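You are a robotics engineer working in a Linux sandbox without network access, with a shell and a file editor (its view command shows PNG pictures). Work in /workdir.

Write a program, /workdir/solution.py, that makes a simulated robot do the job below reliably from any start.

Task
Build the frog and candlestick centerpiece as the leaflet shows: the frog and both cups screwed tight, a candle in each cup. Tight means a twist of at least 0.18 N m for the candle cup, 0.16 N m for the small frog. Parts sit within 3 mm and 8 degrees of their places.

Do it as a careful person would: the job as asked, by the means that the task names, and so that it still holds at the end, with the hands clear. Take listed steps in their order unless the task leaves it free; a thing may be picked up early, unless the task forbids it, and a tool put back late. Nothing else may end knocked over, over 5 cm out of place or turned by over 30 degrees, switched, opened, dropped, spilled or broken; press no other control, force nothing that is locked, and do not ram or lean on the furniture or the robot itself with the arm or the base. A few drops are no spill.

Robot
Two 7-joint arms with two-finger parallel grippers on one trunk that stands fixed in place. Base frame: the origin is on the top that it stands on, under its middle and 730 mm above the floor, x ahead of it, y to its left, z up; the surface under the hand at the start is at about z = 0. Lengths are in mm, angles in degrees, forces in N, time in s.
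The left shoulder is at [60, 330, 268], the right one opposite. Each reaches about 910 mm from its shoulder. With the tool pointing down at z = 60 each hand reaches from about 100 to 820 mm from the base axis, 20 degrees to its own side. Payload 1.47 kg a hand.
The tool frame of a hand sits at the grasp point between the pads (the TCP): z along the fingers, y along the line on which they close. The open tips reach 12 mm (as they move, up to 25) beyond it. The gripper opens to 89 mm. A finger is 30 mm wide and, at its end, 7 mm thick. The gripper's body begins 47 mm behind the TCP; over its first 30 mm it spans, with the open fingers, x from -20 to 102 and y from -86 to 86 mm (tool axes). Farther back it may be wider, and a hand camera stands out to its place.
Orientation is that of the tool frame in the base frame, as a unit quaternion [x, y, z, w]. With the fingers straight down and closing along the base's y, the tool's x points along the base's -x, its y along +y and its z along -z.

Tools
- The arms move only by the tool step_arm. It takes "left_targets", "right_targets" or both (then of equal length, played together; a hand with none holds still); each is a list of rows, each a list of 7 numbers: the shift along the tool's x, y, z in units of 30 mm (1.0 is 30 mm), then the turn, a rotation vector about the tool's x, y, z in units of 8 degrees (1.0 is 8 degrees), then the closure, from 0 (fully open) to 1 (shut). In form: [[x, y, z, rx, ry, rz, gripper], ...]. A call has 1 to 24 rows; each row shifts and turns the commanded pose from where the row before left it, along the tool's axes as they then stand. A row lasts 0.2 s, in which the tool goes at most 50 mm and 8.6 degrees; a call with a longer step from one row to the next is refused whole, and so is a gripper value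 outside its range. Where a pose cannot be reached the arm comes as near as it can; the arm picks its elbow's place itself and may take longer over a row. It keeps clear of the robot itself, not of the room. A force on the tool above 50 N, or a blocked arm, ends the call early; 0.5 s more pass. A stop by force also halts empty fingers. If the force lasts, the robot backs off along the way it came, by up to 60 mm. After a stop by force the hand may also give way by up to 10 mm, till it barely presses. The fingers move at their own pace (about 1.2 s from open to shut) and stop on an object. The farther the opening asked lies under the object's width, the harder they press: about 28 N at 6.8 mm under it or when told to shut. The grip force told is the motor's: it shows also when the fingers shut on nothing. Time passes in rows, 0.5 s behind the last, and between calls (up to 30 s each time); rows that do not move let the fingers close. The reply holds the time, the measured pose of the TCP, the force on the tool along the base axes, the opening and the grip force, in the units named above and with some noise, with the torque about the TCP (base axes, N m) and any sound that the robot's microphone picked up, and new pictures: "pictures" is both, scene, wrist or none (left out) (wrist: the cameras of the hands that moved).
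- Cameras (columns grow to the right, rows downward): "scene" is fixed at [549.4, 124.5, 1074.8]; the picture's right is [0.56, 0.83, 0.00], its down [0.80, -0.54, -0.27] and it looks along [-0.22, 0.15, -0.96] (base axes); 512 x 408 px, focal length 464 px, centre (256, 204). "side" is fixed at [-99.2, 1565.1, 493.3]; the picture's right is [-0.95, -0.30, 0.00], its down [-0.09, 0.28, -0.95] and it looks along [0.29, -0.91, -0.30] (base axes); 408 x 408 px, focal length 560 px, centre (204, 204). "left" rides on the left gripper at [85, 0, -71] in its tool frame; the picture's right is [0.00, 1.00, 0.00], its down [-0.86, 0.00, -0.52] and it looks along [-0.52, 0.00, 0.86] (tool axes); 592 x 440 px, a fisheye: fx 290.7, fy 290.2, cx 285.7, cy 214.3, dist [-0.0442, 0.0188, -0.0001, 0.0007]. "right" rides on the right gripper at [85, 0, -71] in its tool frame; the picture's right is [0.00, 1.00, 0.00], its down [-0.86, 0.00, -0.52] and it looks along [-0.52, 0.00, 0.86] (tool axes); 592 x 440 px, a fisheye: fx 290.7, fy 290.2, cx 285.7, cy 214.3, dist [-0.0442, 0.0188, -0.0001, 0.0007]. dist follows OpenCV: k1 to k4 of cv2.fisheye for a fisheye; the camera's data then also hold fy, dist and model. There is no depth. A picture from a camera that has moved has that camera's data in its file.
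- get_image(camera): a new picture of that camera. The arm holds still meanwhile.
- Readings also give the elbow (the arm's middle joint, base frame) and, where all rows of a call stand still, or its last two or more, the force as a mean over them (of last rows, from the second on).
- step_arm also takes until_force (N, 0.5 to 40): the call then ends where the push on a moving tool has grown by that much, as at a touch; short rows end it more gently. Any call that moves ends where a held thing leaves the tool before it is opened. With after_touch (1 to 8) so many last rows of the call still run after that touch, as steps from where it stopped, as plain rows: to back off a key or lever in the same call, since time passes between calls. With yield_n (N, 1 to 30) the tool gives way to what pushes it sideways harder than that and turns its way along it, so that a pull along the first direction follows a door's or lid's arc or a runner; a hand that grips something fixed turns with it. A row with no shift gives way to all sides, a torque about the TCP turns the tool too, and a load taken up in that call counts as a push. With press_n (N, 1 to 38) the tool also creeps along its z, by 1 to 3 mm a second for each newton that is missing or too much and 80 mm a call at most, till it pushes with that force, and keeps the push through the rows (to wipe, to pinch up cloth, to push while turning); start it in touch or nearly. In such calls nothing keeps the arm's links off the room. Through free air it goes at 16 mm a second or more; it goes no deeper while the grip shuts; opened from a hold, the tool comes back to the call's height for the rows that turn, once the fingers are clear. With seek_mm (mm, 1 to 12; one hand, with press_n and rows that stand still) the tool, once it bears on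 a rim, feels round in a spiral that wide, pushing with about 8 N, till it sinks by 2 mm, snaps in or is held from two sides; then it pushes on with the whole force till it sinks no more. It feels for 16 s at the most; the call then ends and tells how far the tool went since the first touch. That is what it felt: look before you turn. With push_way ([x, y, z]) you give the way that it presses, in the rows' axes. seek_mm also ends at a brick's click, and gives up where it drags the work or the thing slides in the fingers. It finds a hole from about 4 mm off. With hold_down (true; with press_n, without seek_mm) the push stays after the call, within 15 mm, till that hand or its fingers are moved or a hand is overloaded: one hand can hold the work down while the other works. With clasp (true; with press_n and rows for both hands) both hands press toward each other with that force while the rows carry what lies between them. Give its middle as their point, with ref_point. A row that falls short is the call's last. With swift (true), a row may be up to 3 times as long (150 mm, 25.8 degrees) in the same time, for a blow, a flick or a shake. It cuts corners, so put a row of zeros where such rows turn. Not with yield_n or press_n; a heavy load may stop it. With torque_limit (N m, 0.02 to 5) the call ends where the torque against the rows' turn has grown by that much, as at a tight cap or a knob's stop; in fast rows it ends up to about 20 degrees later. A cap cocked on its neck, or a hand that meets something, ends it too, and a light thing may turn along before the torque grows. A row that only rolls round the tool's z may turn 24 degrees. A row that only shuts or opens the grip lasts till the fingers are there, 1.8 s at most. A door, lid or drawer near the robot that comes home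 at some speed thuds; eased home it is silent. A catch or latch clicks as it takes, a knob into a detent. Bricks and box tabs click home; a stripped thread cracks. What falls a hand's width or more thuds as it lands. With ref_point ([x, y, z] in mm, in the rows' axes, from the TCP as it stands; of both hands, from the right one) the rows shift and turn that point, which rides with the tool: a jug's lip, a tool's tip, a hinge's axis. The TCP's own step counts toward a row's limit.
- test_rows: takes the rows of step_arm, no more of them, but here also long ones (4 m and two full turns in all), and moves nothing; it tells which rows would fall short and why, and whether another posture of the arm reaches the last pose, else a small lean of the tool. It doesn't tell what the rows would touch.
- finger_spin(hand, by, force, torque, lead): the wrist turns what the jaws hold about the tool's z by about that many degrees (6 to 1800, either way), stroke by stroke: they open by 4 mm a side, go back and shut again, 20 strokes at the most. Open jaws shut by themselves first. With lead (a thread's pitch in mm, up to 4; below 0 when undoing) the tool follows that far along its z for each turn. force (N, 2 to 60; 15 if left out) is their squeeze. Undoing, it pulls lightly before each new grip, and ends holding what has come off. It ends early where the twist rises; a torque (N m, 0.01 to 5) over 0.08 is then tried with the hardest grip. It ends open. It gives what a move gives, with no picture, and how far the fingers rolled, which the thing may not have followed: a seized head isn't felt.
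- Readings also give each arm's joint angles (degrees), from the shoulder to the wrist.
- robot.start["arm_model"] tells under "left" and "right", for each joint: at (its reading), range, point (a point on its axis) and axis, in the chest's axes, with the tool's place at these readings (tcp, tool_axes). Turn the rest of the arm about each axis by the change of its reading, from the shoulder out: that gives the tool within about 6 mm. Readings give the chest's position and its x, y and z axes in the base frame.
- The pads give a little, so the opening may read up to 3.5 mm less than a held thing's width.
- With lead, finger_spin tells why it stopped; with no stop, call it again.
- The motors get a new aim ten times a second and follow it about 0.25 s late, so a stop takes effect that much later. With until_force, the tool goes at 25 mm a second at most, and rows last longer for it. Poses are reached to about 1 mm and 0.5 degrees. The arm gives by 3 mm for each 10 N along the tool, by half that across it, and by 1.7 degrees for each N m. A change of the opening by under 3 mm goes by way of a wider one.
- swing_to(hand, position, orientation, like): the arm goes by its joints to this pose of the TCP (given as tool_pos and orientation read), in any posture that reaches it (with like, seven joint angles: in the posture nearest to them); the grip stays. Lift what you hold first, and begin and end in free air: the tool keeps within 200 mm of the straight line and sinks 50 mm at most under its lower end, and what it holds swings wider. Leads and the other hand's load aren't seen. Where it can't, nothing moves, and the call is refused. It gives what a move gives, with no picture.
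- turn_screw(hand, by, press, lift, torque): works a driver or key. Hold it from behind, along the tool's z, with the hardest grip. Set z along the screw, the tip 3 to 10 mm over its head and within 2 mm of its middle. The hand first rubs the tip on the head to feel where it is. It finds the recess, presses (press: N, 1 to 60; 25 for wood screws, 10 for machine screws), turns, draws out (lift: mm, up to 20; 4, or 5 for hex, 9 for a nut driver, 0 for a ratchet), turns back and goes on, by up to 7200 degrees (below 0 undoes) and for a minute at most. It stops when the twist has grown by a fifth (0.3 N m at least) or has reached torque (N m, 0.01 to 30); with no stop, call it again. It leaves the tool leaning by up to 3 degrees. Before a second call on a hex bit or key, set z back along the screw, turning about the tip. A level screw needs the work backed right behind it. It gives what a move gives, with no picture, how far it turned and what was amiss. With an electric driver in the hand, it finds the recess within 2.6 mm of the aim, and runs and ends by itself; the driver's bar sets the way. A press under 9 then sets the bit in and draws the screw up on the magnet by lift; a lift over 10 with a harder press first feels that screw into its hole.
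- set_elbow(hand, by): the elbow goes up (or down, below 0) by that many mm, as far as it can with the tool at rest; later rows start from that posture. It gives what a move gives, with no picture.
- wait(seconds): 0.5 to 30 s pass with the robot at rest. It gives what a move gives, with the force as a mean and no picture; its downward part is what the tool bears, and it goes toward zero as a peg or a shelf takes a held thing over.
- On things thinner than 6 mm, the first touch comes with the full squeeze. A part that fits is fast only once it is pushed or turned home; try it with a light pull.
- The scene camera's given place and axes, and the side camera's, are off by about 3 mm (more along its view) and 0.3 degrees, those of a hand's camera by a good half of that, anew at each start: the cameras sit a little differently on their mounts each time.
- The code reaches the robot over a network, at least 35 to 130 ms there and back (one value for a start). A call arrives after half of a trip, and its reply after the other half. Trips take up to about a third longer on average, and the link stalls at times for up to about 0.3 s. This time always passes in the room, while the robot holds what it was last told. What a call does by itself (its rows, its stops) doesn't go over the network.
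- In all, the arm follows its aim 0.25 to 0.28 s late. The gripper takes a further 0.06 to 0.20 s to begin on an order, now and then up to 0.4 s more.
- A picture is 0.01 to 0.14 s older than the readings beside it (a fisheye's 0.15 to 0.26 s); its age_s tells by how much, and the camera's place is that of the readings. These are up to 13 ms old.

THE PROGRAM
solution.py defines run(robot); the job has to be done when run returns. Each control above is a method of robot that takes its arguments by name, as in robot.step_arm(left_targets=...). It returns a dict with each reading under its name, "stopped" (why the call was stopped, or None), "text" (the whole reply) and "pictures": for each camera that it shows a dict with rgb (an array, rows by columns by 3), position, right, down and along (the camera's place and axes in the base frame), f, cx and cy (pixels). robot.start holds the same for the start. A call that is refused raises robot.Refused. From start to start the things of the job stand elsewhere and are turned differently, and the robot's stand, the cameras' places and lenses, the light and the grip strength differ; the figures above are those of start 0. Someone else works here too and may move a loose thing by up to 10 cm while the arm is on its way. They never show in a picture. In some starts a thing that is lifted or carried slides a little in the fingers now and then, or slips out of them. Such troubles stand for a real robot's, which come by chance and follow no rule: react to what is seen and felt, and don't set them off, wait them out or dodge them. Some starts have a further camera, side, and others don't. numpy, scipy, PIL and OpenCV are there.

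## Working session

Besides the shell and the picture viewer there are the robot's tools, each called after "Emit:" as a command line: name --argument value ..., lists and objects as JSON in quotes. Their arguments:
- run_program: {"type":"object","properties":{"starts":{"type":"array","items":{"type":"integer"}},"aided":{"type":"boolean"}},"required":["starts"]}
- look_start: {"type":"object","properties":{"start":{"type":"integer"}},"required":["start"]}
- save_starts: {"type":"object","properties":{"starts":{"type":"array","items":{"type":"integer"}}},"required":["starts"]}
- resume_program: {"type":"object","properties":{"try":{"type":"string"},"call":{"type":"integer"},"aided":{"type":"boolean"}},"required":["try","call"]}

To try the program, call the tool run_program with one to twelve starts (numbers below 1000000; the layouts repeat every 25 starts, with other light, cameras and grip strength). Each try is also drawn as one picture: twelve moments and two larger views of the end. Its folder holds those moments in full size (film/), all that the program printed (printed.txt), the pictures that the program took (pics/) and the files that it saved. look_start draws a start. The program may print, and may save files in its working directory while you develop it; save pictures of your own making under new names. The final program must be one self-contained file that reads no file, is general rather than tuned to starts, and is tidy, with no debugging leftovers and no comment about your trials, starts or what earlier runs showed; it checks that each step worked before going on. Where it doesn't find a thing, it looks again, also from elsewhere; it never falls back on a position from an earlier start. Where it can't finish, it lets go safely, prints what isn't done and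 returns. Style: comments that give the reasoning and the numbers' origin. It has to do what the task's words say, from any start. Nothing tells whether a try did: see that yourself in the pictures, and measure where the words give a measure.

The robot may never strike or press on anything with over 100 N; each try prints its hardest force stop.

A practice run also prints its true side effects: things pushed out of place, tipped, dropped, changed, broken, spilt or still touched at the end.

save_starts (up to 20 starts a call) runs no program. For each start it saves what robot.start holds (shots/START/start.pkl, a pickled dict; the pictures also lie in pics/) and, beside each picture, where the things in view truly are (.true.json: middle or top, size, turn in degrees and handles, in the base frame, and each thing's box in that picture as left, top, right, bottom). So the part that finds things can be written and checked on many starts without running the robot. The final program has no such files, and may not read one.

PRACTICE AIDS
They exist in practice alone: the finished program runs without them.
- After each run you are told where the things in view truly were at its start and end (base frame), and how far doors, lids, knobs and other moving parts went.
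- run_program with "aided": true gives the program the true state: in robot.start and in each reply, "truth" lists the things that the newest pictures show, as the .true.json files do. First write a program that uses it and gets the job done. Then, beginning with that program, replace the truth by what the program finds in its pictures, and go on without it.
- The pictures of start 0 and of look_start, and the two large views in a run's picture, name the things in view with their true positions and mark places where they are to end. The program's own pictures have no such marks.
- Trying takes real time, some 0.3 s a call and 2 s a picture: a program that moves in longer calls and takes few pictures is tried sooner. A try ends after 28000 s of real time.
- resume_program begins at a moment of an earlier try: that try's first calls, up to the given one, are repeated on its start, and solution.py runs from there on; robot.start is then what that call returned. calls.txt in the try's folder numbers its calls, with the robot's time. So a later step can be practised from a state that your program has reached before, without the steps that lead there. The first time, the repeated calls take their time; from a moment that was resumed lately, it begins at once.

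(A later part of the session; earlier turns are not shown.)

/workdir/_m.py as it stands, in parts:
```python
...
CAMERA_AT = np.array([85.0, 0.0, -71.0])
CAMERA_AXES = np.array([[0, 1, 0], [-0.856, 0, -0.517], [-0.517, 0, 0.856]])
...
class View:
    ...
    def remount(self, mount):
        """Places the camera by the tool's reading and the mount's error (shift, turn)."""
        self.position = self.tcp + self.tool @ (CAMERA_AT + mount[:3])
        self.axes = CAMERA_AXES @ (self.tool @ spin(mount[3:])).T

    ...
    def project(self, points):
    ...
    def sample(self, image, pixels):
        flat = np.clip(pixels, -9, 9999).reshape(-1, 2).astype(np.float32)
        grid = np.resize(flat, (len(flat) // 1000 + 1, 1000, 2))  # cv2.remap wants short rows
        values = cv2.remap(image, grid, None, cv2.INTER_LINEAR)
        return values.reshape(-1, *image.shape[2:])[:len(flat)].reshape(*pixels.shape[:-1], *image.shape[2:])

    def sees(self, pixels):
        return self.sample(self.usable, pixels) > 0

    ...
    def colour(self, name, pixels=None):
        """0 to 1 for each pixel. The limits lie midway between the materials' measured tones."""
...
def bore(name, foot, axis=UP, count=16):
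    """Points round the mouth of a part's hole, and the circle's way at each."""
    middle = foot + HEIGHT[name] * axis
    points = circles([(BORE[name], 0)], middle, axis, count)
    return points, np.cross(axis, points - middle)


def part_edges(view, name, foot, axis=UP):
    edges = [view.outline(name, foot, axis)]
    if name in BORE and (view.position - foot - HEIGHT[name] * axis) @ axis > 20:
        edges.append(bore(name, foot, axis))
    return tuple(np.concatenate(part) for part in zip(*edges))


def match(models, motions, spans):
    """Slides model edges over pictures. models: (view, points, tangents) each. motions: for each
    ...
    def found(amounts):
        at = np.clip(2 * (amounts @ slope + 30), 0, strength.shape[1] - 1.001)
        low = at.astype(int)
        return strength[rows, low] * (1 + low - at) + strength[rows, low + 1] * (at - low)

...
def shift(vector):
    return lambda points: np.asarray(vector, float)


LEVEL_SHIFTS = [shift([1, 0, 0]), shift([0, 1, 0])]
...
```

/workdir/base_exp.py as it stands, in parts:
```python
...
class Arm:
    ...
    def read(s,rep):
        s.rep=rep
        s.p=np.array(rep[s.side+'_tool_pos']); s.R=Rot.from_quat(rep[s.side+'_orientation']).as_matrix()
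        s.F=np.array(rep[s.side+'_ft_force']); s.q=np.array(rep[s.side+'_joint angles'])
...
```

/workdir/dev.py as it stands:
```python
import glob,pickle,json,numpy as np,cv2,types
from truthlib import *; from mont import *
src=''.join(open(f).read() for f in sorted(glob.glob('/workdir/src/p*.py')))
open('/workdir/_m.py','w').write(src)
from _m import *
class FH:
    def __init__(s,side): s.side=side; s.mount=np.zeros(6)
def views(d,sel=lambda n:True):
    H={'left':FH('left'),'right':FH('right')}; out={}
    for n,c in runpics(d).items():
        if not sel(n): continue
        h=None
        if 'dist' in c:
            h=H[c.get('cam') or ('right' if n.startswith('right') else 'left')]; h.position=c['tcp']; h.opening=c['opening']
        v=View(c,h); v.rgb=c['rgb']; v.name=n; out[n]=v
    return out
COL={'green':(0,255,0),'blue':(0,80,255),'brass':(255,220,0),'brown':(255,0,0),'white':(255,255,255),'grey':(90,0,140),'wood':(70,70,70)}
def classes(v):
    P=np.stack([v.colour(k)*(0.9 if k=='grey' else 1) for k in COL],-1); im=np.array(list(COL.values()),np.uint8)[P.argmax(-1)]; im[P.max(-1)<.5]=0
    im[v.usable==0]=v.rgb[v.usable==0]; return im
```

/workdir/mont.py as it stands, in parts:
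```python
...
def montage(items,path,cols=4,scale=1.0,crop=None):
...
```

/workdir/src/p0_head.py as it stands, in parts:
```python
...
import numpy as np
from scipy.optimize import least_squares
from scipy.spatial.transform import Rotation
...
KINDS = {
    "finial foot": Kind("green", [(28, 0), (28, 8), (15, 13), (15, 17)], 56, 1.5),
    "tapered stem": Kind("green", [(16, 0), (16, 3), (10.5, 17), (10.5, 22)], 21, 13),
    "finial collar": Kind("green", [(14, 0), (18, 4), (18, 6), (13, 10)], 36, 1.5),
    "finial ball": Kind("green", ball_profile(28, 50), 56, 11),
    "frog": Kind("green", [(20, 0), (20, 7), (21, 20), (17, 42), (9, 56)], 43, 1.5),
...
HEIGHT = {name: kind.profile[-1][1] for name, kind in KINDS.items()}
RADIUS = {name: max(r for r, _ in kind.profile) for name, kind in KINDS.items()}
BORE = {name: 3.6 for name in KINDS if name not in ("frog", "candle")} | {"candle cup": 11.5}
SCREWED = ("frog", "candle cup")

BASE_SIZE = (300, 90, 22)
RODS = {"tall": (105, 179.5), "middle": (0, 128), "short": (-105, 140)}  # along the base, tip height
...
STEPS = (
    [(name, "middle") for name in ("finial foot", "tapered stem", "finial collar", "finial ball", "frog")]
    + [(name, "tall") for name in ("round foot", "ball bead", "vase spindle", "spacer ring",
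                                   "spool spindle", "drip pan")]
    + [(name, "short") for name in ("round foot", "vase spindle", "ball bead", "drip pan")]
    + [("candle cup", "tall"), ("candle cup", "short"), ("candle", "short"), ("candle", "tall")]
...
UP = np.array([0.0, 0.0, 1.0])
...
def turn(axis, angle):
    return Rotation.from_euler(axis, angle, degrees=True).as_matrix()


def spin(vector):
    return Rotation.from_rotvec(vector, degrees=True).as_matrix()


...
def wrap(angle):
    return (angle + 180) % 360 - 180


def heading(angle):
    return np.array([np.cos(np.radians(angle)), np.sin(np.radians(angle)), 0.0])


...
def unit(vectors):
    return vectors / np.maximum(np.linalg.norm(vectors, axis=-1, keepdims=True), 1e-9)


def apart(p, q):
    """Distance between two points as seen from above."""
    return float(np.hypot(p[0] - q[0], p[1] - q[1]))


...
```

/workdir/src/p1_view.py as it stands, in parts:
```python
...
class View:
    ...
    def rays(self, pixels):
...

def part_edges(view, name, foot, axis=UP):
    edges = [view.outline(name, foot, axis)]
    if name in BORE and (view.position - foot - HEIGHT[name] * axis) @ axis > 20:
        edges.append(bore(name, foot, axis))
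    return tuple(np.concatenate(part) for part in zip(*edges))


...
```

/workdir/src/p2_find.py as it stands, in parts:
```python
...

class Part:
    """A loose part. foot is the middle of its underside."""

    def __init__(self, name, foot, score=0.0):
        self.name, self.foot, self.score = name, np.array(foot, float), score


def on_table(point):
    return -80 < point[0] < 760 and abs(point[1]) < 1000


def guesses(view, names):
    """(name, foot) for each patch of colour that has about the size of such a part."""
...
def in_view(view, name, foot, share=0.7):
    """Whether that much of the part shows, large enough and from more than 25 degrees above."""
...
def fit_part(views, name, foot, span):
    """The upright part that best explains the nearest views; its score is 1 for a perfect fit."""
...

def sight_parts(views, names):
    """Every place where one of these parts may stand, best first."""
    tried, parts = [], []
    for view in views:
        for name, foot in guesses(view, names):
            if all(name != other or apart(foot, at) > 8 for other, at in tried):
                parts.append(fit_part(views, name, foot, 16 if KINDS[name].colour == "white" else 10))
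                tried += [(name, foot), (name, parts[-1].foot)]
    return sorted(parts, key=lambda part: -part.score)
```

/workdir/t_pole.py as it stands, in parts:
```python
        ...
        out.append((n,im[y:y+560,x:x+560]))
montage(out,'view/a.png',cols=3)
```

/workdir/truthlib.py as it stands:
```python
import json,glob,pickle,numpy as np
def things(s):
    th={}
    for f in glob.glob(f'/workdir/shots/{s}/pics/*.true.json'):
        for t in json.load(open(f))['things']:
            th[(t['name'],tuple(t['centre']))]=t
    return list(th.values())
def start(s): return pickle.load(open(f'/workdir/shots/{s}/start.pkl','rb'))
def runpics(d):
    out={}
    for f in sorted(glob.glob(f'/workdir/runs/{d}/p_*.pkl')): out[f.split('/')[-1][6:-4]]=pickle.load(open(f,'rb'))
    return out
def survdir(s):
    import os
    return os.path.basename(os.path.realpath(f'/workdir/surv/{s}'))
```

```bash
cd /workdir && cat runs/*/log.txt | grep -o "\['.*\]$" | sed -e 's/[-0-9.]\+/N/g' | sort | uniq -c | sort -rn | cut -c1-420 | head -30
```

```text
     56 ['head pan, tilt: [N, N]']
     10 ['the left tool went since the first touch: [N, N, N]', 'stopped in row N (left hand): it sank and bears again, or is held from two sides; the commanded pose is now the measured one']
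      4 ['fingers rolled: N', 'strokes: N']
      4 ['fingers rolled: N', 'strokes: N', 'stopped: the twist at the wrist rose to the torque asked for']
      2 ['the left tool went since the first touch: [N, N, N]']
      2 ['heard: thud']
      2 ['fingers rolled: N', 'strokes: N', 'stopped: the twist at the wrist rose to the torque asked for'] []
      1 ['right hand out of reach, approached as far as the arm can: row N']
      1 ['left hand out of reach, approached as far as the arm can: row N']
      1 ['fingers rolled: N', 'strokes: N'] []
```

```bash
cd /workdir && python3 - <<'E'
import re
s=open('src/p2_find.py').read()
s=s[:s.index('def sight_parts')]+'''def sight_parts(views, names):
    """Every place where one of these parts may stand, best first."""
    tried, parts = [], []
    for view in views:
        for name, foot in guesses(view, names):
            if all(name != other or apart(foot, at) > 8 for other, at in tried):
                parts.append(fit_part(views, name, foot, 16 if KINDS[name].colour == "white" else 10))
                tried += [(name, foot), (name, parts[-1].foot)]
    return sorted((part for part in parts if part.score > 0.3), key=lambda part: -part.score)


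def take_stock(sighted, names):
    """One part for each name, no two in one place, so that together they fit best. Some kinds look
    alike from afar (collar and stem, frog and ball); knowing how many there are tells them apart."""
    places, table = [], []
    for part in sorted(sighted, key=lambda part: -part.score):
        index = next((i for i, place in enumerate(places) if apart(place, part.foot) < 25), len(places))
        if index == len(places):
            places.append(part.foot)
            table.append({})
        table[index].setdefault(part.name, part)
    scores = np.array([[row[name].score if name in row else 0 for name in names] for row in table])
    pairs = zip(*linear_sum_assignment(scores.reshape(-1, len(names)), maximize=True))
    return [table[i][names[j]] for i, j in pairs if scores[i, j] > FAIR_FIT]


class Calibration:
    """Works out how each wrist camera sits on its mount. A bore is a sharp dark spot at a known
    height; its rays from different poses meet only if the mount is right."""

    def __init__(self, hands):
        self.hands, self.places, self.sightings = hands, [], []

    def add(self, view, part):
        top = part.foot + HEIGHT[part.name] * UP
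        sight = view.position - top
        if not (view.hand and part.name in BORE and np.linalg.norm(sight) < min(480, 1.7 * sight[2])
                and in_view(view, part.name, part.foot, 0.6) and view.sees(view.project(top))):
            return
        rough, _ = match([(view, *part_edges(view, part.name, part.foot))], LEVEL_SHIFTS, [8, 8])
        fine, share = match([(view, *bore(part.name, part.foot + [*rough, 0], count=32))], LEVEL_SHIFTS, [2, 2])
        if share[0] > 0.6:
            if not any(place is part.place for place in self.places):
                self.places.append(part.place)
            index = next(i for i, place in enumerate(self.places) if place is part.place)
            ray = view.axes @ unit(top + [*(rough + fine), 0] - view.position)
            self.sightings.append((self.hands.index(view.hand), index, view.tcp, view.tool, ray, top[2]))

    def solve(self):
        if not self.sightings:
            return
        hand, index, tcp, tool, ray, height = map(np.array, zip(*self.sightings))
        first = np.array(self.places)[:, :2]
        # The data sheet's errors: about 1.5 mm across the view, twice that along it, 0.2 degrees.
        prior = np.zeros((6, 6))
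        prior[:3, :3], prior[3:, 3:] = CAMERA_AXES / [[1.5], [1.5], [3.5]], np.eye(3) / 0.2

        def misfit(unknown):
            mounts, moves = unknown[:12].reshape(2, 6), unknown[12:].reshape(-1, 2)
            tops = np.column_stack([(first + moves)[index], height])
            local = np.einsum("ni,nij->nj", tops - tcp, tool) - CAMERA_AT - mounts[hand, :3]
            seen = unit(np.einsum("ni,nij->nj", local, spin(mounts[:, 3:])[hand])) @ CAMERA_AXES.T
            # A bore's middle is found to a quarter of a pixel, which is 0.001 rad.
            return np.concatenate([(seen - ray).ravel() / 0.001, (mounts @ prior.T).ravel(), moves.ravel() / 20])

        begin = np.concatenate([*(hand.mount for hand in self.hands), np.zeros(first.size)])
        solved = least_squares(misfit, begin, loss="soft_l1").x
        for hand, mount in zip(self.hands, solved[:12].reshape(2, 6)):
            hand.mount = mount
        self.misfit = np.median(np.linalg.norm(misfit(solved)[:3 * len(ray)].reshape(-1, 3), axis=1))


# The table as a map with 4 mm cells, as far as the arms reach.
CELL = 4
GROUND = np.stack(np.meshgrid(np.arange(-148.0, 850, CELL), np.arange(-1100.0, 1100, CELL), 0, indexing="ij"), -1)[:, :, 0]


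def table_map(views):
    """For each cell: whether any view saw bare wood there, and what share of the views did."""
    most, total, count = np.zeros((3, *GROUND.shape[:2]), np.float32)
    for view in views:
        pixels, sight = view.project(GROUND), view.position - GROUND
        far = np.linalg.norm(sight, axis=-1)
        seen = view.sees(pixels) & (far < 2.4 * view.lens["f"]) & (sight[..., 2] > 0.42 * far)
        wood = seen * view.sample(cv2.blur(view.colour("wood").astype(np.float32), (3, 3)), pixels)
        most, total, count = np.maximum(most, wood), total + wood, count + seen
    return np.where(count > 0, most, 0.5).astype(np.float32), total / np.maximum(count, 1)


class Base:
    """The three-rod base. Its long axis, at the angle yaw, points to the tall rod."""

    def __init__(self, middle, yaw):
        self.middle, self.yaw = np.array(middle, float), yaw

    def rod(self, name, height):
        return self.middle + RODS[name][0] * heading(self.yaw) + height * UP

    def edges(self, view):
        """The block's outline: a side that faces the camera ends at the table, the others on top."""
        points, ways = [], []
        for quarter in range(4):
            out, along = heading(self.yaw + 90 * quarter), heading(self.yaw + 90 * quarter + 90)
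            depth, length = BASE_SIZE[quarter % 2] / 2, BASE_SIZE[1 - quarter % 2] / 2
            height = 0 if (view.position - self.middle) @ out > depth else BASE_SIZE[2]
            for at in np.linspace(5 - length, length - 5, 16 + 12 * (quarter % 2)):
                points.append(self.middle + depth * out + at * along + height * UP)
                ways.append(along)
        return np.array(points), np.array(ways)

    def refit(self, views, span):
        """The base that fits these views best near this one, and the share of its outline found."""
        base = self
        for span in (span, 1.5):
            middle = base.middle
            motions = LEVEL_SHIFTS + [lambda points: np.radians(np.cross(UP, points - middle))]
            step, shares = match([(view, *base.edges(view)) for view in views], motions, [span, span, span / 3])
            base = Base(middle + [*step[:2], 0], base.yaw + step[2])
        return base, shares.max()


def find_base(views):
    """The patch of the base's size that is never bare wood, with wood all round it."""
    bare, best = table_map(views)[0], (0.55, None)
    cells = np.stack(np.mgrid[-45:46, -45:46], -1) * CELL
    for yaw in range(0, 180, 3):
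        beyond = (np.abs(cells @ turn("z", yaw)[:2, :2]) - np.array(BASE_SIZE[:2]) / 2).max(-1)
        inside, round_it = beyond < 0, (beyond > 4) & (beyond < 24)
        scores = cv2.filter2D(bare, -1, round_it / round_it.sum() - inside / inside.sum())
        if scores.max() > best[0]:
            best = scores.max(), Base(GROUND[np.unravel_index(scores.argmax(), scores.shape)], yaw)
    if best[1] is None:
        return None
    near = sorted((view for view in views if view.hand), key=lambda view: apart(view.position, best[1].middle))[:8]
    base = best[1].refit(near, 8)[0]

    def rod_shows(guess):
        """Only the tall rod fills the stretch between the short rod's tip and its own."""
        points = np.array([guess.rod("tall", z) for z in range(148, 178, 3)])
        total = 0
        for view in views:
            side = 3 * unit(np.cross(UP, points[0] - view.position))
            edges = np.concatenate([points + side, points - side]), np.tile(UP, (2 * len(points), 1))
            total += match([(view, *edges)], [shift(side / 3)], [3])[1][0] ** 4
        return total

    return max((base, Base(base.middle, base.yaw + 180)), key=rod_shows)
'''
s=s.replace('''class Part:
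    """A loose part. foot is the middle of its underside."""

    def __init__(self, name, foot, score=0.0):
        self.name, self.foot, self.score = name, np.array(foot, float), score


def on_table(point):
    return -80 < point[0] < 760 and abs(point[1]) < 1000
''','''FAIR_FIT = 0.45  # the right part in the right place scores 0.6 to 0.9, a bare patch under 0.3
SHOULDERS = {"left": np.array([60.0, 330.0, 0.0]), "right": np.array([60.0, -330.0, 0.0])}


class Part:
    """A loose part. foot is the middle of its underside; place stays the same while it isn't moved."""

    def __init__(self, name, foot, score=0.0):
        self.name, self.foot, self.score = name, np.array(foot, float), score
        self.place = self.foot.copy()


def on_table(point):
    """Within the arms' reach, and not on the feet of the camera pole (radius 50) or the arms (63)."""
    return (-80 < point[0] < 760 and abs(point[1]) < 1000 and apart(point, [0, 0]) > 62
            and all(apart(point, shoulder) > 72 for shoulder in SHOULDERS.values()))
''')
s=s.replace('if part.score > 0.3), key','if part.score > 0.3 and on_table(part.foot)),\n                  key')
open('src/p2_find.py','w').write(s)
h=open('src/p0_head.py').read().replace('import least_squares','import least_squares, linear_sum_assignment'); open('src/p0_head.py','w').write(h)
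d=open('dev.py').read().replace("    return out\nCOL","    views.hands=list(H.values())\n    return out\nCOL"); open('dev.py','w').write(d)
E
cat > t_surv.py <<'E'
from dev import *
import time,sys
for s in map(int,sys.argv[1:]):
    V=list(views(survdir(s)).values()); H=views.hands; t=time.time(); T=things(s); names=[n for n,_ in STEPS]
    S=sight_parts(V,set(names)); P=take_stock(S,names); t1=time.time()-t
    C=Calibration(H)
    for p in P:
        for v in V: C.add(v,p)
    C.solve()
    for v in V:
        if v.hand: v.remount(v.hand.mount)
    t2=time.time()-t
    S=[fit_part(V,p.name,p.foot,6) for p in S]; P=take_stock(S,names); t3=time.time()-t
    B=find_base(V); tb=[t for t in T if 'base' in t['name']][0]
    E=[]; wrong=[]
    for t_ in T:
        if t_ is tb: continue
        c=[p for p in P if t_['name'].endswith(p.name)]; p=min(c,key=lambda p:apart(p.foot,t_['centre'])) if c else None
        if p is None or apart(p.foot,t_['centre'])>6: wrong.append(t_['name'])
        else: E.append(p.foot[:2]-t_['centre'][:2])
    junk=max([q.score for q in S if all(apart(q.foot,p.foot)>25 for p in P)]+[0]); lo=min(P,key=lambda p:p.score)
    print(s,len(P),wrong,'err max %.1f mean'%np.linalg.norm(E,axis=1).max(),np.mean(E,0).round(1),'low %s %.2f junk %.2f'%(lo.name[-6:],lo.score,junk),'base',(B.middle[:2]-tb['centre'][:2]).round(1),round(wrap(B.yaw-tb['yaw']),1),'n',len(C.sightings),'fit %.2f'%C.misfit,'t %.0f %.0f %.0f %.0f'%(t1,t2,t3,time.time()-t),flush=True)
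    pickle.dump(dict(parts=[(p.name,p.foot,p.score) for p in P],base=(B.middle,B.yaw),mounts=[h.mount for h in H]),open('surv/inv%d.pkl'%s,'wb'))
E
export OMP_NUM_THREADS=1 OPENBLAS_NUM_THREADS=1; python3 t_surv.py 0 2 4 6 8 10 12 14 16 18 20 22 24 > /tmp/a.txt 2>&1 & sleep 2; python3 t_surv.py 1 3 5 7 9 11 13 15 17 19 21 23 > /tmp/b.txt 2>&1; wait; sort -n /tmp/a.txt /tmp/b.txt
```

```text
                                                     ~~~~~~~~~^^^^^^^^^^^^^^^^^^^
                                                     ~~~~~~~~~^^^^^^^^^^^^^^^^^^^
                ~~~~~^^^^^
                ~~~~~^^^^^
           ~~~~~~~~~~~^^^^^^^^^^^^^^^^^^^^^
           ~~~~~~~~~~~^^^^^^^^^^^^^^^^^^^^^
           ~~~~~~~~~~~~~~~~~~~~~~~~~~~~~~~~~~~~~~~~~~~~~~~~~~~~~~~~^^^^^^^^^^^^^^^^^^^^^^^^^^^^^^^^^^^^^^
           ~~~~~~~~~~~~~~~~~~~~~~~~~~~~~~~~~~~~~~~~~~~~~~~~~~~~~~~~^^^^^^^^^^^^^^^^^^^^^^^^^^^^^^^^^^^^^^
    and in_view(view, part.name, part.foot, 0.6) and view.sees(view.project(top))):
    and in_view(view, part.name, part.foot, 0.6) and view.sees(view.project(top))):
    for v in V: C.add(v,p)
    for v in V: C.add(v,p)
    return self.sample(self.usable, pixels) > 0
    return self.sample(self.usable, pixels) > 0
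    return values.reshape(-1, *image.shape[2:])[:len(flat)].reshape(*pixels.shape[:-1], *image.shape[2:])
    return values.reshape(-1, *image.shape[2:])[:len(flat)].reshape(*pixels.shape[:-1], *image.shape[2:])
  File "/workdir/_m.py", line 186, in sample
  File "/workdir/_m.py", line 186, in sample
  File "/workdir/_m.py", line 189, in sees
  File "/workdir/_m.py", line 189, in sees
  File "/workdir/_m.py", line 430, in add
  File "/workdir/_m.py", line 430, in add
  File "/workdir/t_surv.py", line 8, in <module>
  File "/workdir/t_surv.py", line 8, in <module>
Traceback (most recent call last):
Traceback (most recent call last):
TypeError: reshape() takes exactly 1 argument (0 given)
TypeError: reshape() takes exactly 1 argument (0 given)
```

```bash
cd /workdir && sed -i 's/\.reshape(\*pixels.shape\[:-1\], \*image.shape\[2:\])/.reshape(pixels.shape[:-1] + image.shape[2:])/' src/p1_view.py
cat > both.sh <<'E'
#!/bin/bash
export OMP_NUM_THREADS=1 OPENBLAS_NUM_THREADS=1
python3 $1 0 2 4 6 8 10 12 14 16 18 20 22 24 > /tmp/a.txt 2>&1 & sleep 2; python3 $1 1 3 5 7 9 11 13 15 17 19 21 23 > /tmp/b.txt 2>&1; wait
if grep -q Traceback /tmp/a.txt /tmp/b.txt; then cat /tmp/a.txt; tail -12 /tmp/b.txt; else sort -s -n -k1,1 /tmp/a.txt /tmp/b.txt; fi
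E
chmod +x both.sh; ./both.sh t_surv.py
```

```text
Traceback (most recent call last):
  File "/workdir/t_surv.py", line 9, in <module>
    C.solve()
    ~~~~~~~^^
  File "/workdir/_m.py", line 462, in solve
    self.misfit = np.median(np.linalg.norm(misfit(solved)[:3 * len(ray)].reshape(-1, 3), axis=1))
                                           ~~~~~~^^^^^^^^
  File "/workdir/_m.py", line 453, in misfit
    local = np.einsum("ni,nij->nj", tops - tcp, tool) - CAMERA_AT - mounts[hand, :3]
                                                                    ~~~~~~^^^^^^^^^^
IndexError: only integers, slices (`:`), ellipsis (`...`), numpy.newaxis (`None`) and integer or boolean arrays are valid indices
Traceback (most recent call last):
  File "/workdir/t_surv.py", line 9, in <module>
    C.solve()
    ~~~~~~~^^
  File "/workdir/_m.py", line 462, in solve
    self.misfit = np.median(np.linalg.norm(misfit(solved)[:3 * len(ray)].reshape(-1, 3), axis=1))
                                           ~~~~~~^^^^^^^^
  File "/workdir/_m.py", line 453, in misfit
    local = np.einsum("ni,nij->nj", tops - tcp, tool) - CAMERA_AT - mounts[hand, :3]
                                                                    ~~~~~~^^^^^^^^^^
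IndexError: only integers, slices (`:`), ellipsis (`...`), numpy.newaxis (`None`) and integer or boolean arrays are valid indices
```

```bash
cd /workdir && sed -i 's/hand, index, tcp, tool, ray, height = map/side, index, tcp, tool, ray, height = map/; s/mounts\[hand, :3\]/mounts[side, :3]/; s/spin(mounts\[:, 3:\])\[hand\]/spin(mounts[:, 3:])[side]/' src/p2_find.py; ./both.sh t_surv.py
```

```text
0 19 [] err max 1.7 mean [ 0.3 -0.3] low frog 0.68 junk 0.48 base [ 0.2 -0.4] -179.8 n 12 fit 0.43 t 18 20 28 30
1 19 [] err max 1.2 mean [-0.1  0.2] low frog 0.67 junk 0.48 base [ 0.6 -0.1] 179.9 n 32 fit 0.69 t 19 20 29 32
2 19 [] err max 1.5 mean [-0.4  0.3] low frog 0.62 junk 0.47 base [-0.1  0. ] -179.9 n 38 fit 0.82 t 18 20 28 30
3 19 [] err max 1.5 mean [0. 0.] low frog 0.61 junk 0.36 base [ 1.  -0.5] -179.9 n 21 fit 0.44 t 17 18 25 27
4 19 [] err max 1.7 mean [ 0.1 -0.4] low frog 0.72 junk 0.43 base [ 0.8 -1.1] 179.6 n 19 fit 0.80 t 18 19 26 28
5 19 [] err max 1.8 mean [ 0.7 -0.2] low frog 0.70 junk 0.49 base [-0.1  0. ] 180.0 n 24 fit 0.57 t 20 21 30 32
6 19 [] err max 1.8 mean [0.5 0.3] low frog 0.65 junk 0.33 base [0.5 0.5] -179.6 n 23 fit 0.81 t 16 17 24 26
7 19 [] err max 1.5 mean [-0.1  0.3] low frog 0.70 junk 0.46 base [-0.1  1.4] -179.6 n 21 fit 0.67 t 20 21 29 32
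8 19 [] err max 1.9 mean [-0.1 -0.4] low frog 0.67 junk 0.47 base [-0.2 -0.4] -180.0 n 27 fit 0.53 t 20 21 30 33
9 19 [] err max 1.6 mean [-0.5  0.5] low frog 0.69 junk 0.54 base [-0.1  0.1] 179.9 n 25 fit 0.39 t 18 19 28 30
10 19 [] err max 2.0 mean [-0.  -0.5] low frog 0.59 junk 0.49 base [ 0.2 -0.4] -179.8 n 21 fit 0.56 t 20 21 30 33
11 19 [] err max 2.5 mean [-0.8 -0.6] low frog 0.71 junk 0.47 base [-0.3  0.1] -179.8 n 17 fit 0.36 t 15 16 23 26
12 19 [] err max 2.4 mean [-0.4 -0.2] low frog 0.61 junk 0.38 base [-0.5 -0.4] 179.5 n 23 fit 0.60 t 19 21 29 31
13 19 [] err max 2.0 mean [-0.4  0.6] low frog 0.63 junk 0.40 base [-0.2  0. ] 179.4 n 21 fit 0.41 t 21 23 32 35
14 19 [] err max 1.6 mean [-0.  -0.1] low frog 0.68 junk 0.45 base [ 0.3 -0.3] 180.0 n 30 fit 0.69 t 21 22 32 34
15 19 [] err max 1.9 mean [-0.1 -0.4] low frog 0.63 junk 0.45 base [-0.   0.3] -179.8 n 25 fit 0.49 t 19 20 29 31
16 19 [] err max 2.0 mean [-0.7  0.1] low frog 0.60 junk 0.54 base [-1.   0.6] 179.8 n 22 fit 0.78 t 21 22 31 33
17 19 [] err max 1.9 mean [-0.  -0.3] low frog 0.69 junk 0.57 base [0.4 1.1] -179.8 n 31 fit 0.72 t 23 24 34 36
18 19 [] err max 1.7 mean [ 0.  -0.1] low le cup 0.71 junk 0.40 base [ 0.9 -0.8] -179.6 n 14 fit 0.74 t 16 17 24 26
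19 19 [] err max 1.2 mean [0.2 0.2] low frog 0.70 junk 0.57 base [-0.1  0.6] 179.6 n 20 fit 1.22 t 20 21 30 33
20 19 [] err max 1.5 mean [ 0.1 -0.2] low frog 0.67 junk 0.48 base [0.3 0.4] -179.9 n 28 fit 0.66 t 21 22 32 34
21 19 [] err max 3.0 mean [-0.3 -0.8] low frog 0.69 junk 0.48 base [-0.6 -0.1] -180.0 n 22 fit 0.42 t 22 23 33 35
22 19 [] err max 1.5 mean [-0.3 -0.1] low le cup 0.66 junk 0.47 base [-0.4  0.7] -180.0 n 28 fit 0.81 t 19 20 28 31
23 19 [] err max 1.3 mean [-0.1  0. ] low frog 0.68 junk 0.47 base [-0.6 -0.2] -179.7 n 31 fit 0.85 t 22 23 33 35
24 19 [] err max 1.5 mean [-0.3 -0.4] low frog 0.68 junk 0.48 base [-0.9  0.8] 180.0 n 13 fit 0.24 t 17 18 25 27
```

```bash
cd /workdir && python3 - <<'E'
s=open('src/p2_find.py').read()
a=s.index('        rough, _ = match([(view, *part_edges'); b=s.index('    def solve(self):')
s=s[:a]+'''        rough, _ = match([(view, *part_edges(view, part.name, part.foot))], LEVEL_SHIFTS, [8, 8])
        pixel = find_bore(view, part.name, part.foot + [*rough, 0])
        if pixel is not None:
            if not any(place is part.place for place in self.places):
                self.places.append(part.place)
            index = next(i for i, place in enumerate(self.places) if place is part.place)
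            ray = view.axes @ view.rays(pixel)
            self.sightings.append((self.hands.index(view.hand), index, view.tcp, view.tool, ray, top[2]))

'''+s[b:]
s=s.replace('view.hand and part.name in BORE and np','view.hand and part.name in THREADED and np')
open('src/p2_find.py','w').write(s)
s=open('src/p1_view.py').read()
s=s.replace('''def part_edges(view''','''def find_bore(view, name, foot, axis=UP):
    """The pixel at the middle of a bore's mouth: where its rim is darkest inside against outside."""
    middle = view.project(foot + HEIGHT[name] * axis)
    rim = view.project(bore(name, foot, axis, 32)[0])
    shifts = np.mgrid[-32:33, -32:33].reshape(2, -1, 1).T[0, :, None] / 8
    outside, inside = (view.sample(view.tones, rim + way * unit(rim - middle) + shifts)[..., 0] for way in (1, -1))
    contrast = np.minimum(outside - inside, 0.8).mean(1)
    best = shifts[contrast.argmax(), 0]
    return middle + best if contrast.max() > 0.2 and np.abs(best).max() < 4 else None


def part_edges(view''')
open('src/p1_view.py','w').write(s)
h=open('src/p0_head.py').read()
h=h.replace('''BORE = {name: 3.6 for name in KINDS if name not in ("frog", "candle")} | {"candle cup": 11.5}
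SCREWED = ("frog", "candle cup")''','''SCREWED = ("frog", "candle cup")
THREADED = tuple(name for name in KINDS if name not in (*SCREWED, "candle"))  # these slide down a rod
BORE = {name: 3.6 for name in THREADED} | {"candle cup": 11.5}  # radius of the hole on top''')
open('src/p0_head.py','w').write(h)
E
cat > t_cal.py <<'E'
from dev import *
import time,sys
for s in map(int,sys.argv[1:]):
    V=list(views(survdir(s)).values()); H=views.hands; t=time.time(); T=things(s)
    inv=pickle.load(open('surv/inv%d.pkl'%s,'rb')); P=[Part(*p) for p in inv['parts']]
    C=Calibration(H)
    for p in P:
        for v in V: C.add(v,p)
    C.solve()
    for v in V:
        if v.hand: v.remount(v.hand.mount)
    P=[fit_part(V,p.name,p.foot,4) for p in P]
    B=find_base(V); tb=[t for t in T if 'base' in t['name']][0]
    E=[]
    for t_ in T:
        if t_ is tb: continue
        c=[p for p in P if t_['name'].endswith(p.name)]; p=min(c,key=lambda p:apart(p.foot,t_['centre'])); E.append(p.foot[:2]-t_['centre'][:2])
    print(s,'err max %.1f rms %.2f mean'%(np.linalg.norm(E,axis=1).max(),np.sqrt(np.mean(np.square(E)))),np.mean(E,0).round(1),'base',(B.middle[:2]-tb['centre'][:2]).round(1),'n',np.bincount([x[0] for x in C.sightings]),'fit %.2f'%C.misfit,*[h.mount.round(1) for h in H],flush=True)
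E
./both.sh t_cal.py
```

```text
0 err max 1.7 rms 0.63 mean [ 0.2 -0.2] base [ 0.1 -0.1] n [54 23] fit 0.62 [ 1.2  0.6 -4.1 -0.   0.1 -0.1] [-1.2  0.3  1.9 -0.1 -0.1  0.1]
1 err max 1.2 rms 0.49 mean [-0.1  0.2] base [0.6 0. ] n [35 53] fit 0.93 [-1.3 -1.1 -1.1 -0.2  0.1 -0.2] [ 2.2 -1.2 -4.8 -0.   0.2 -0.2]
2 err max 1.5 rms 0.66 mean [-0.5  0.3] base [-0.1  0. ] n [34 48] fit 0.94 [-3.1 -0.2  1.2  0.1 -0.   0. ] [ 0.3  2.2  0.9 -0.  -0.1 -0.1]
3 err max 1.2 rms 0.59 mean [0.1 0. ] base [ 0.9 -0.4] n [22 56] fit 0.71 [0.8 1.6 0.9 0.2 0.  0. ] [-0.1  0.2  1.9  0.   0.  -0. ]
4 err max 1.7 rms 0.57 mean [ 0.1 -0.5] base [ 0.8 -1. ] n [18 61] fit 0.93 [-0.1  0.2 -0.1  0.1 -0.2 -0.1] [-0.3 -0.8 -0.3 -0.1  0.  -0. ]
5 err max 1.8 rms 0.84 mean [ 0.7 -0.2] base [-0.1  0.2] n [47 33] fit 0.81 [-1.6 -0.5  0.2 -0.  -0.2 -0.1] [-2.   1.1  0.1  0.1  0.  -0. ]
6 err max 1.8 rms 0.68 mean [0.5 0.3] base [0.3 0.7] n [11 53] fit 1.14 [ 0.3  1.5 -0.9 -0.1 -0.1 -0.2] [-5.3  1.3  4.  -0.   0.  -0.1]
7 err max 1.4 rms 0.53 mean [-0.1  0.2] base [-0.2  1.1] n [55 21] fit 1.09 [-1.   1.6 -2.3 -0.   0.   0.1] [-1.3  0.8  0.5  0.1 -0.   0.1]
8 err max 1.9 rms 0.64 mean [-0.1 -0.4] base [-0.3 -0.1] n [33 52] fit 0.73 [-1.7 -0.3 -0.5  0.1 -0.  -0.1] [-0.8  0.3 -2.5  0.  -0.1  0.1]
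9 err max 1.4 rms 0.69 mean [-0.5  0.5] base [-0.3  0.1] n [40 42] fit 0.84 [ 0.4 -0.7 -0.5  0.  -0.  -0.1] [ 0.8 -0.9 -0.6  0.1 -0.1  0.1]
10 err max 2.0 rms 0.68 mean [-0.  -0.5] base [ 0.3 -0.4] n [32 56] fit 0.73 [ 0.4 -0.5 -1.2 -0.1 -0.1  0. ] [ 1.6  0.9 -3.1  0.1  0.2  0.2]
11 err max 2.5 rms 0.91 mean [-0.8 -0.6] base [-0.4 -0.2] n [10 65] fit 0.79 [-1.5  0.1  2.2 -0.1 -0.   0. ] [ 1.   0.  -2.3 -0.   0.  -0.1]
12 err max 1.6 rms 0.67 mean [-0.1 -0.3] base [-0.2 -0.4] n [22 52] fit 1.22 [-0.4  1.  -2.7 -0.1 -0.1  0.1] [ 0.5  0.3 -0.8 -0.1  0.1 -0.1]
13 err max 2.0 rms 0.77 mean [-0.3  0.5] base [-0.5  0.1] n [50 33] fit 0.78 [-0.6  0.7 -0.4 -0.1 -0.1 -0.2] [-4.   2.2  3.1  0.1 -0.2 -0.1]
14 err max 1.6 rms 0.70 mean [ 0.1 -0.1] base [ 0.1 -0.3] n [45 35] fit 1.01 [ 1.3  1.  -2.2 -0.1 -0.1  0.1] [-1.7  1.1 -1.4 -0.   0.1 -0.1]
15 err max 1.9 rms 0.53 mean [-0.1 -0.3] base [0.2 0. ] n [47 35] fit 1.11 [-0.7  2.5 -3.1 -0.2  0.  -0.1] [-1.6  0.9 -1.1  0.1 -0.1  0.1]
16 err max 1.3 rms 0.65 mean [-0.6  0.2] base [-0.8  0.5] n [54 28] fit 0.74 [ 1.1  2.  -1.   0.  -0.2 -0. ] [-3.8 -1.1  1.2 -0.3 -0.1 -0.1]
17 err max 2.2 rms 0.77 mean [ 0.  -0.4] base [0.4 1. ] n [37 48] fit 0.70 [ 0.7  1.8 -1.1 -0.1 -0.1 -0.2] [-1.7 -1.3  1.1  0.  -0.1 -0.1]
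18 err max 1.7 rms 0.56 mean [ 0.  -0.1] base [ 0.6 -0.5] n [14 53] fit 0.62 [-0.3 -0.6 -0.  -0.2 -0.2  0.2] [ 1.   3.4 -1.   0.2  0.2  0. ]
19 err max 1.2 rms 0.53 mean [0.2 0.1] base [0.3 0.7] n [30 45] fit 1.14 [ 1.1  2.2 -2.1 -0.2 -0.  -0.1] [ 0.9 -0.1  1.7 -0.1 -0.1  0. ]
20 err max 1.5 rms 0.62 mean [ 0.1 -0.2] base [0.3 0.4] n [27 62] fit 0.90 [-1.4 -0.5  0.8  0.  -0.2 -0.3] [-0.2  1.7 -0.6 -0.   0.  -0.4]
21 err max 3.0 rms 0.94 mean [-0.4 -0.7] base [-0.7  0.1] n [50 34] fit 0.68 [-0.7  1.4  2.5 -0.  -0.1 -0.1] [ 1.8  1.4 -3.2 -0.1 -0.  -0. ]
22 err max 1.5 rms 0.61 mean [-0.3 -0.1] base [-0.6  0.8] n [24 54] fit 0.92 [-1.2 -0.6  3.1 -0.1  0.1 -0.1] [-1.6 -0.1  1.4  0.1 -0.   0. ]
23 err max 1.3 rms 0.53 mean [-0.1  0. ] base [-0.8 -0.2] n [22 51] fit 1.13 [-1.3  1.2 -1.8 -0.  -0.3 -0. ] [-1.2 -0.5 -0.6 -0.3  0.   0.1]
24 err max 1.5 rms 0.60 mean [-0.3 -0.4] base [-0.5  0.5] n [42 40] fit 0.76 [ 0.6  0.2 -1.9  0.2 -0.   0.1] [ 1.7  0.4 -1.2 -0.1 -0.   0.1]
```

```bash
cd /workdir && cat > t_mos.py <<'E'
from dev import *
import sys
out=[]
for s in map(int,sys.argv[1:]):
    V=views(survdir(s)); L=[]
    for v in V.values():
        px=v.project(GROUND); d=v.position-GROUND; far=np.linalg.norm(d,axis=-1)
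        ok=v.sees(px)&(far<2.4*v.lens['f'])&(d[...,2]>.42*far)
        t=v.sample(cv2.blur(v.tones,(3,3)),px); t[~ok]=np.nan; L.append(t)
    import warnings; warnings.simplefilter('ignore')
    M=np.nan_to_num(np.nanmedian(L,0))[::-1,::-1]
    bare,share=table_map(V.values())
    for im in (128+M[...,0]*200,128+M[...,1]*1500,share[::-1,::-1]*255): out.append((s,np.repeat(np.clip(im,0,255).astype(np.uint8)[...,None],3,2)))
montage(out,'view/a.png',cols=3)
E
time python3 t_mos.py 1 3 11 12 18
```

```text
real	0m21.632s
user	0m20.515s
sys	0m2.246s
```

View /workdir/view/a.png

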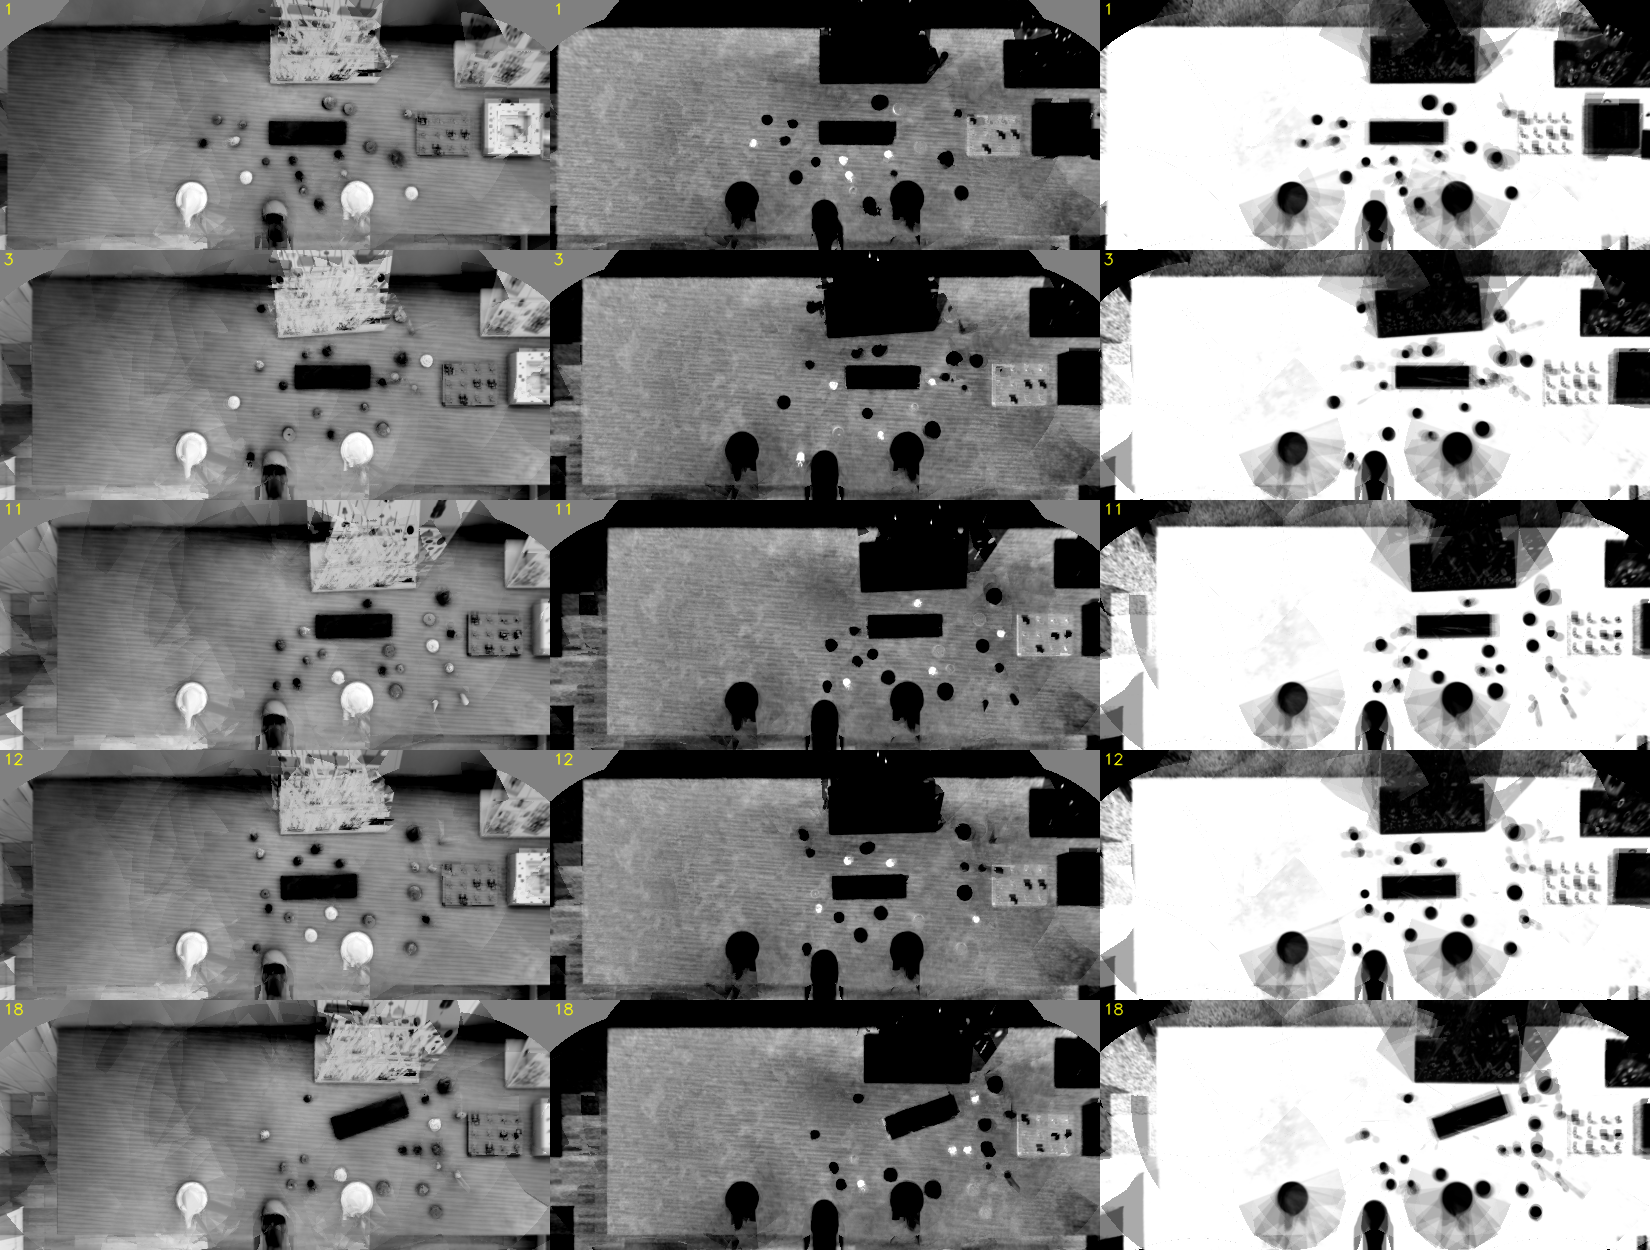

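```bash
cd /workdir && df -h . | tail -1; du -sh runs; ls surv/1/pics | head -8; cat surv/1/pics/$(ls surv/1/pics | sed -n 11p) | head -c 700; echo; head -c 600 surv/1/calls.txt; grep -h "seek\|touch\|direct" runs/01[0-6]_start0/log.txt runs/00[89]_start0/log.txt | cut -c1-230 | head -40
```

```text
/dev/vda        252G  2.6G   79G   4% /
1.1G	runs
000_left.json
000_left.png
000_right.json
000_right.png
000_scene.json
000_scene.png
000_side.json
000_side.png
{"position": [143.9, 711.2, 361.8], "right": [-0.0026, -1.0, 0.0016], "down": [-0.8554, 0.003, 0.518], "along": [-0.518, 0.0, -0.8554], "f": 290.7, "cx": 285.7, "cy": 214.3, "fy": 290.2, "dist": [-0.0442, 0.0188, -0.0001, 0.0007], "model": "fisheye", "age_s": 0.191}
1 0.8 s step_arm
2 1.6 s step_arm
3 4.3 s step_arm
4 9.7 s step_arm
5 11.0 s step_arm
6 11.1 s get_image
7 12.2 s step_arm
8 12.3 s get_image
9 14.4 s step_arm
10 14.5 s get_image
11 16.4 s step_arm
12 16.5 s get_image
13 18.4 s step_arm
14 18.5 s get_image
15 20.4 s step_arm
16 20.5 s get_image
17 23.6 s step_arm
18 23.7 s get_image
19 26.9 s step_arm
20 26.9 s get_image
21 28.9 s step_arm
22 28.9 s get_image
23 31.1 s step_arm
24 31.1 s get_image
25 33.0 s step_arm
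26 33.1 s get_image
27 35.2 s step_arm
28 35.3 s get_image
29 38.2 s step_arm
30 39.4 s step_arm
31 39.4 s get_image
32 41.4 s stouch at 121.50000000000001
seek 126.7 [345.  381.9  96.4] bottom 69.60000000000001 []
direct [343.6 381.2 109.7] bottom 73.1
204.8 [343.8 381.  148.9] bottom 124.3 yaw -50.6 F [ 0.2 -0.2  0.5] T [0.0, -0.01, -0.01] 41.9 111.9 ['the left tool went since the first touch: [-1.2, 0.6, 0.1]', 'stopped in row 3 (left hand): it sank and bears again, or is held
touch at 178.60000000000002
seek 375.6 [340.9 485.7 133. ] bottom 109.3 ['the left tool went since the first touch: [-0.9, -1.3, -69.2]']
direct [340.7 485.  136.4] bottom 106.9
direct [341.  485.5 138.5] bottom 107.4
direct [342.3 485.9 147.5] bottom 121.0
touch at 177.6
seek 488.5 [341.9 484.5 156.6] bottom 129.2 ['the left tool went since the first touch: [-0.7, -0.3, -48.2]', 'stopped in row 3 (left hand): it sank and bears again, or is held from two sides; the commanded pose is now the measure
direct [342.3 485.4 186.5] bottom 162.5
touch at 138.2
seek 571.7 [344.8 274.7 112.6] bottom 87.8 []
direct [345.  274.6  98.6] bottom 68.1
touch at 138.9
seek 626.8 [345.3 275.6 121.3] bottom 92.1 ['the left tool went since the first touch: [-0.9, -0.6, -46.7]', 'stopped in row 3 (left hand): it sank and bears again, or is held from two sides; the commanded pose is now the measured
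touch at 138.5
seek 655.8 [345.4 274.9 145.9] bottom 120.80000000000001 ['the left tool went since the first touch: [-0.7, 0.4, -17.5]', 'stopped in row 3 (left hand): it sank and bears again, or is held from two sides; the commanded pose is now
touch bottom 179.5
call 711.7 [338.3 487.5 208.2] yaw -41.2 F [ 0.5 -1.7  1.2] T [0.0, -0.03, -0.02] 31.2 110.5 ['the left tool went since the first touch: [-4.1, 2.1, -4.9]', 'stopped in row 3 (left hand): it sank and bears again, or is held from t
seek bottom 174.7
touch bottom 136.0
call 847.6 [346.3 275.5 169.2] yaw -81.1 F [ 1.9 -4.5 -0.4] T [-0.01, -0.06, -0.01] 31.0 102.0 ['the left tool went since the first touch: [1.1, -0.2, 0.0]', 'stopped in row 3 (left hand): it sank and bears again, or is held from 
seek bottom 135.89999999999998
touch bottom 128.4
call 37.1 [346.3 380.3 150.3] yaw -140.2 F [-0.1 -0.6  2.5] T [-0.01, -0.02, -0.06] 43.0 8.0 ['the left tool went since the first touch: [2.4, -0.4, -4.2]', 'stopped in row 3 (left hand): it sank and bears again, or is held from t
seek bottom 124.10000000000001
touch bottom 139.8
call 205.9 [345.3 277.  168.6] yaw -80.9 F [0.6 1.9 0.9] T [0.03, -0.03, -0.01] 31.1 100.3 ['the left tool went since the first touch: [-1.3, 0.4, -3.7]', 'stopped in row 3 (left hand): it sank and bears again, or is held from two
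seek bottom 135.8
touch bottom 165.89999999999998
call 342.4 [344.4 277.6 215.2] yaw 169.8 F [ 0.9 -0.1  0.6] T [0.0, 0.02, 0.01] 21.9 5.4 ['the left tool went since the first touch: [-3.1, 1.8, -20.9]', 'stopped in row 3 (left hand): it sank and bears again, or is held from two 
seek bottom 144.89999999999998
direct [345.1 381.4 139.4] bottom 108.60000000000001
touch at 127.19999999999999
seek 126.0 [344.  377.5 153.8] bottom 127.30000000000001 ['the left tool went since the first touch: [-0.4, -2.2, 0.0]']
touch at 127.30000000000001
seek 163.5 [343.5 381.4  97.2] bottom 60.7 ['the left tool went since the first touch: [-1.3, 0.8, 0.0]', 'stopped in row 3 (left hand): it sank and bears again, or is held from two sides; the commanded pose is now the measured on
```

```bash
cd /workdir && python3 - <<'E'
from dev import *
for s in (0,3,6,13):
    for n,c in list(runpics(survdir(s)).items())[1:23:7]:
        A=np.array([c['right'],c['down'],c['along']]); print(s,n,((np.array(c['position'])-c['tcp'])@c['R']).round(2),(A@c['R']).round(4)[2],c['f'],c['cx'],c['cy'])
E
```

```text
0 left_a0 [ 85.46  -1.8  -70.67] [-5.165e-01 -4.000e-04  8.562e-01] 290.7 285.7 214.3
0 left_b1 [ 86.69  -0.18 -70.5 ] [-5.171e-01  8.000e-04  8.559e-01] 290.7 285.7 214.3
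0 right_a3 [ 84.72   0.52 -71.14] [-5.166e-01 -6.000e-04  8.562e-01] 290.7 285.7 214.3
0 right_b4 [ 84.36  -0.13 -71.27] [-5.161e-01  5.000e-04  8.564e-01] 290.7 285.7 214.3
3 left_a0 [ 85.65  -1.19 -70.63] [-5.165e-01  5.000e-04  8.563e-01] 290.7 285.7 214.3
3 left_b1 [ 86.2    0.52 -70.48] [-5.155e-01 -3.000e-04  8.569e-01] 290.7 285.7 214.3
3 right_a3 [ 85.04   0.41 -70.94] [-5.172e-01  1.000e-04  8.559e-01] 290.7 285.7 214.3
3 right_b4 [ 84.88  -0.38 -71.06] [-0.5166  0.0015  0.8561] 290.7 285.7 214.3
6 left_a0 [ 85.42   1.86 -70.25] [-0.516  -0.0009  0.8567] 290.7 285.7 214.3
6 left_b1 [ 83.19   0.92 -70.27] [-5.164e-01  1.000e-04  8.564e-01] 290.7 285.7 214.3
6 right_a3 [ 85.3   -0.43 -71.26] [-5.171e-01 -6.000e-04  8.560e-01] 290.7 285.7 214.3
6 right_b4 [ 85.54  -0.16 -70.93] [-5.169e-01 -1.000e-04  8.561e-01] 290.7 285.7 214.3
13 left_a0 [ 86.7  -0.6 -70.4] [-5.165e-01  2.000e-04  8.563e-01] 290.7 285.7 214.3
13 left_b1 [ 86.14   1.58 -70.34] [-5.181e-01  6.000e-04  8.553e-01] 290.7 285.7 214.3
13 right_a3 [ 84.91  -0.26 -70.91] [-5.155e-01  7.000e-04  8.570e-01] 290.7 285.7 214.3
13 right_b4 [ 84.7   -0.46 -71.  ] [-5.166e-01  8.000e-04  8.562e-01] 290.7 285.7 214.3
```

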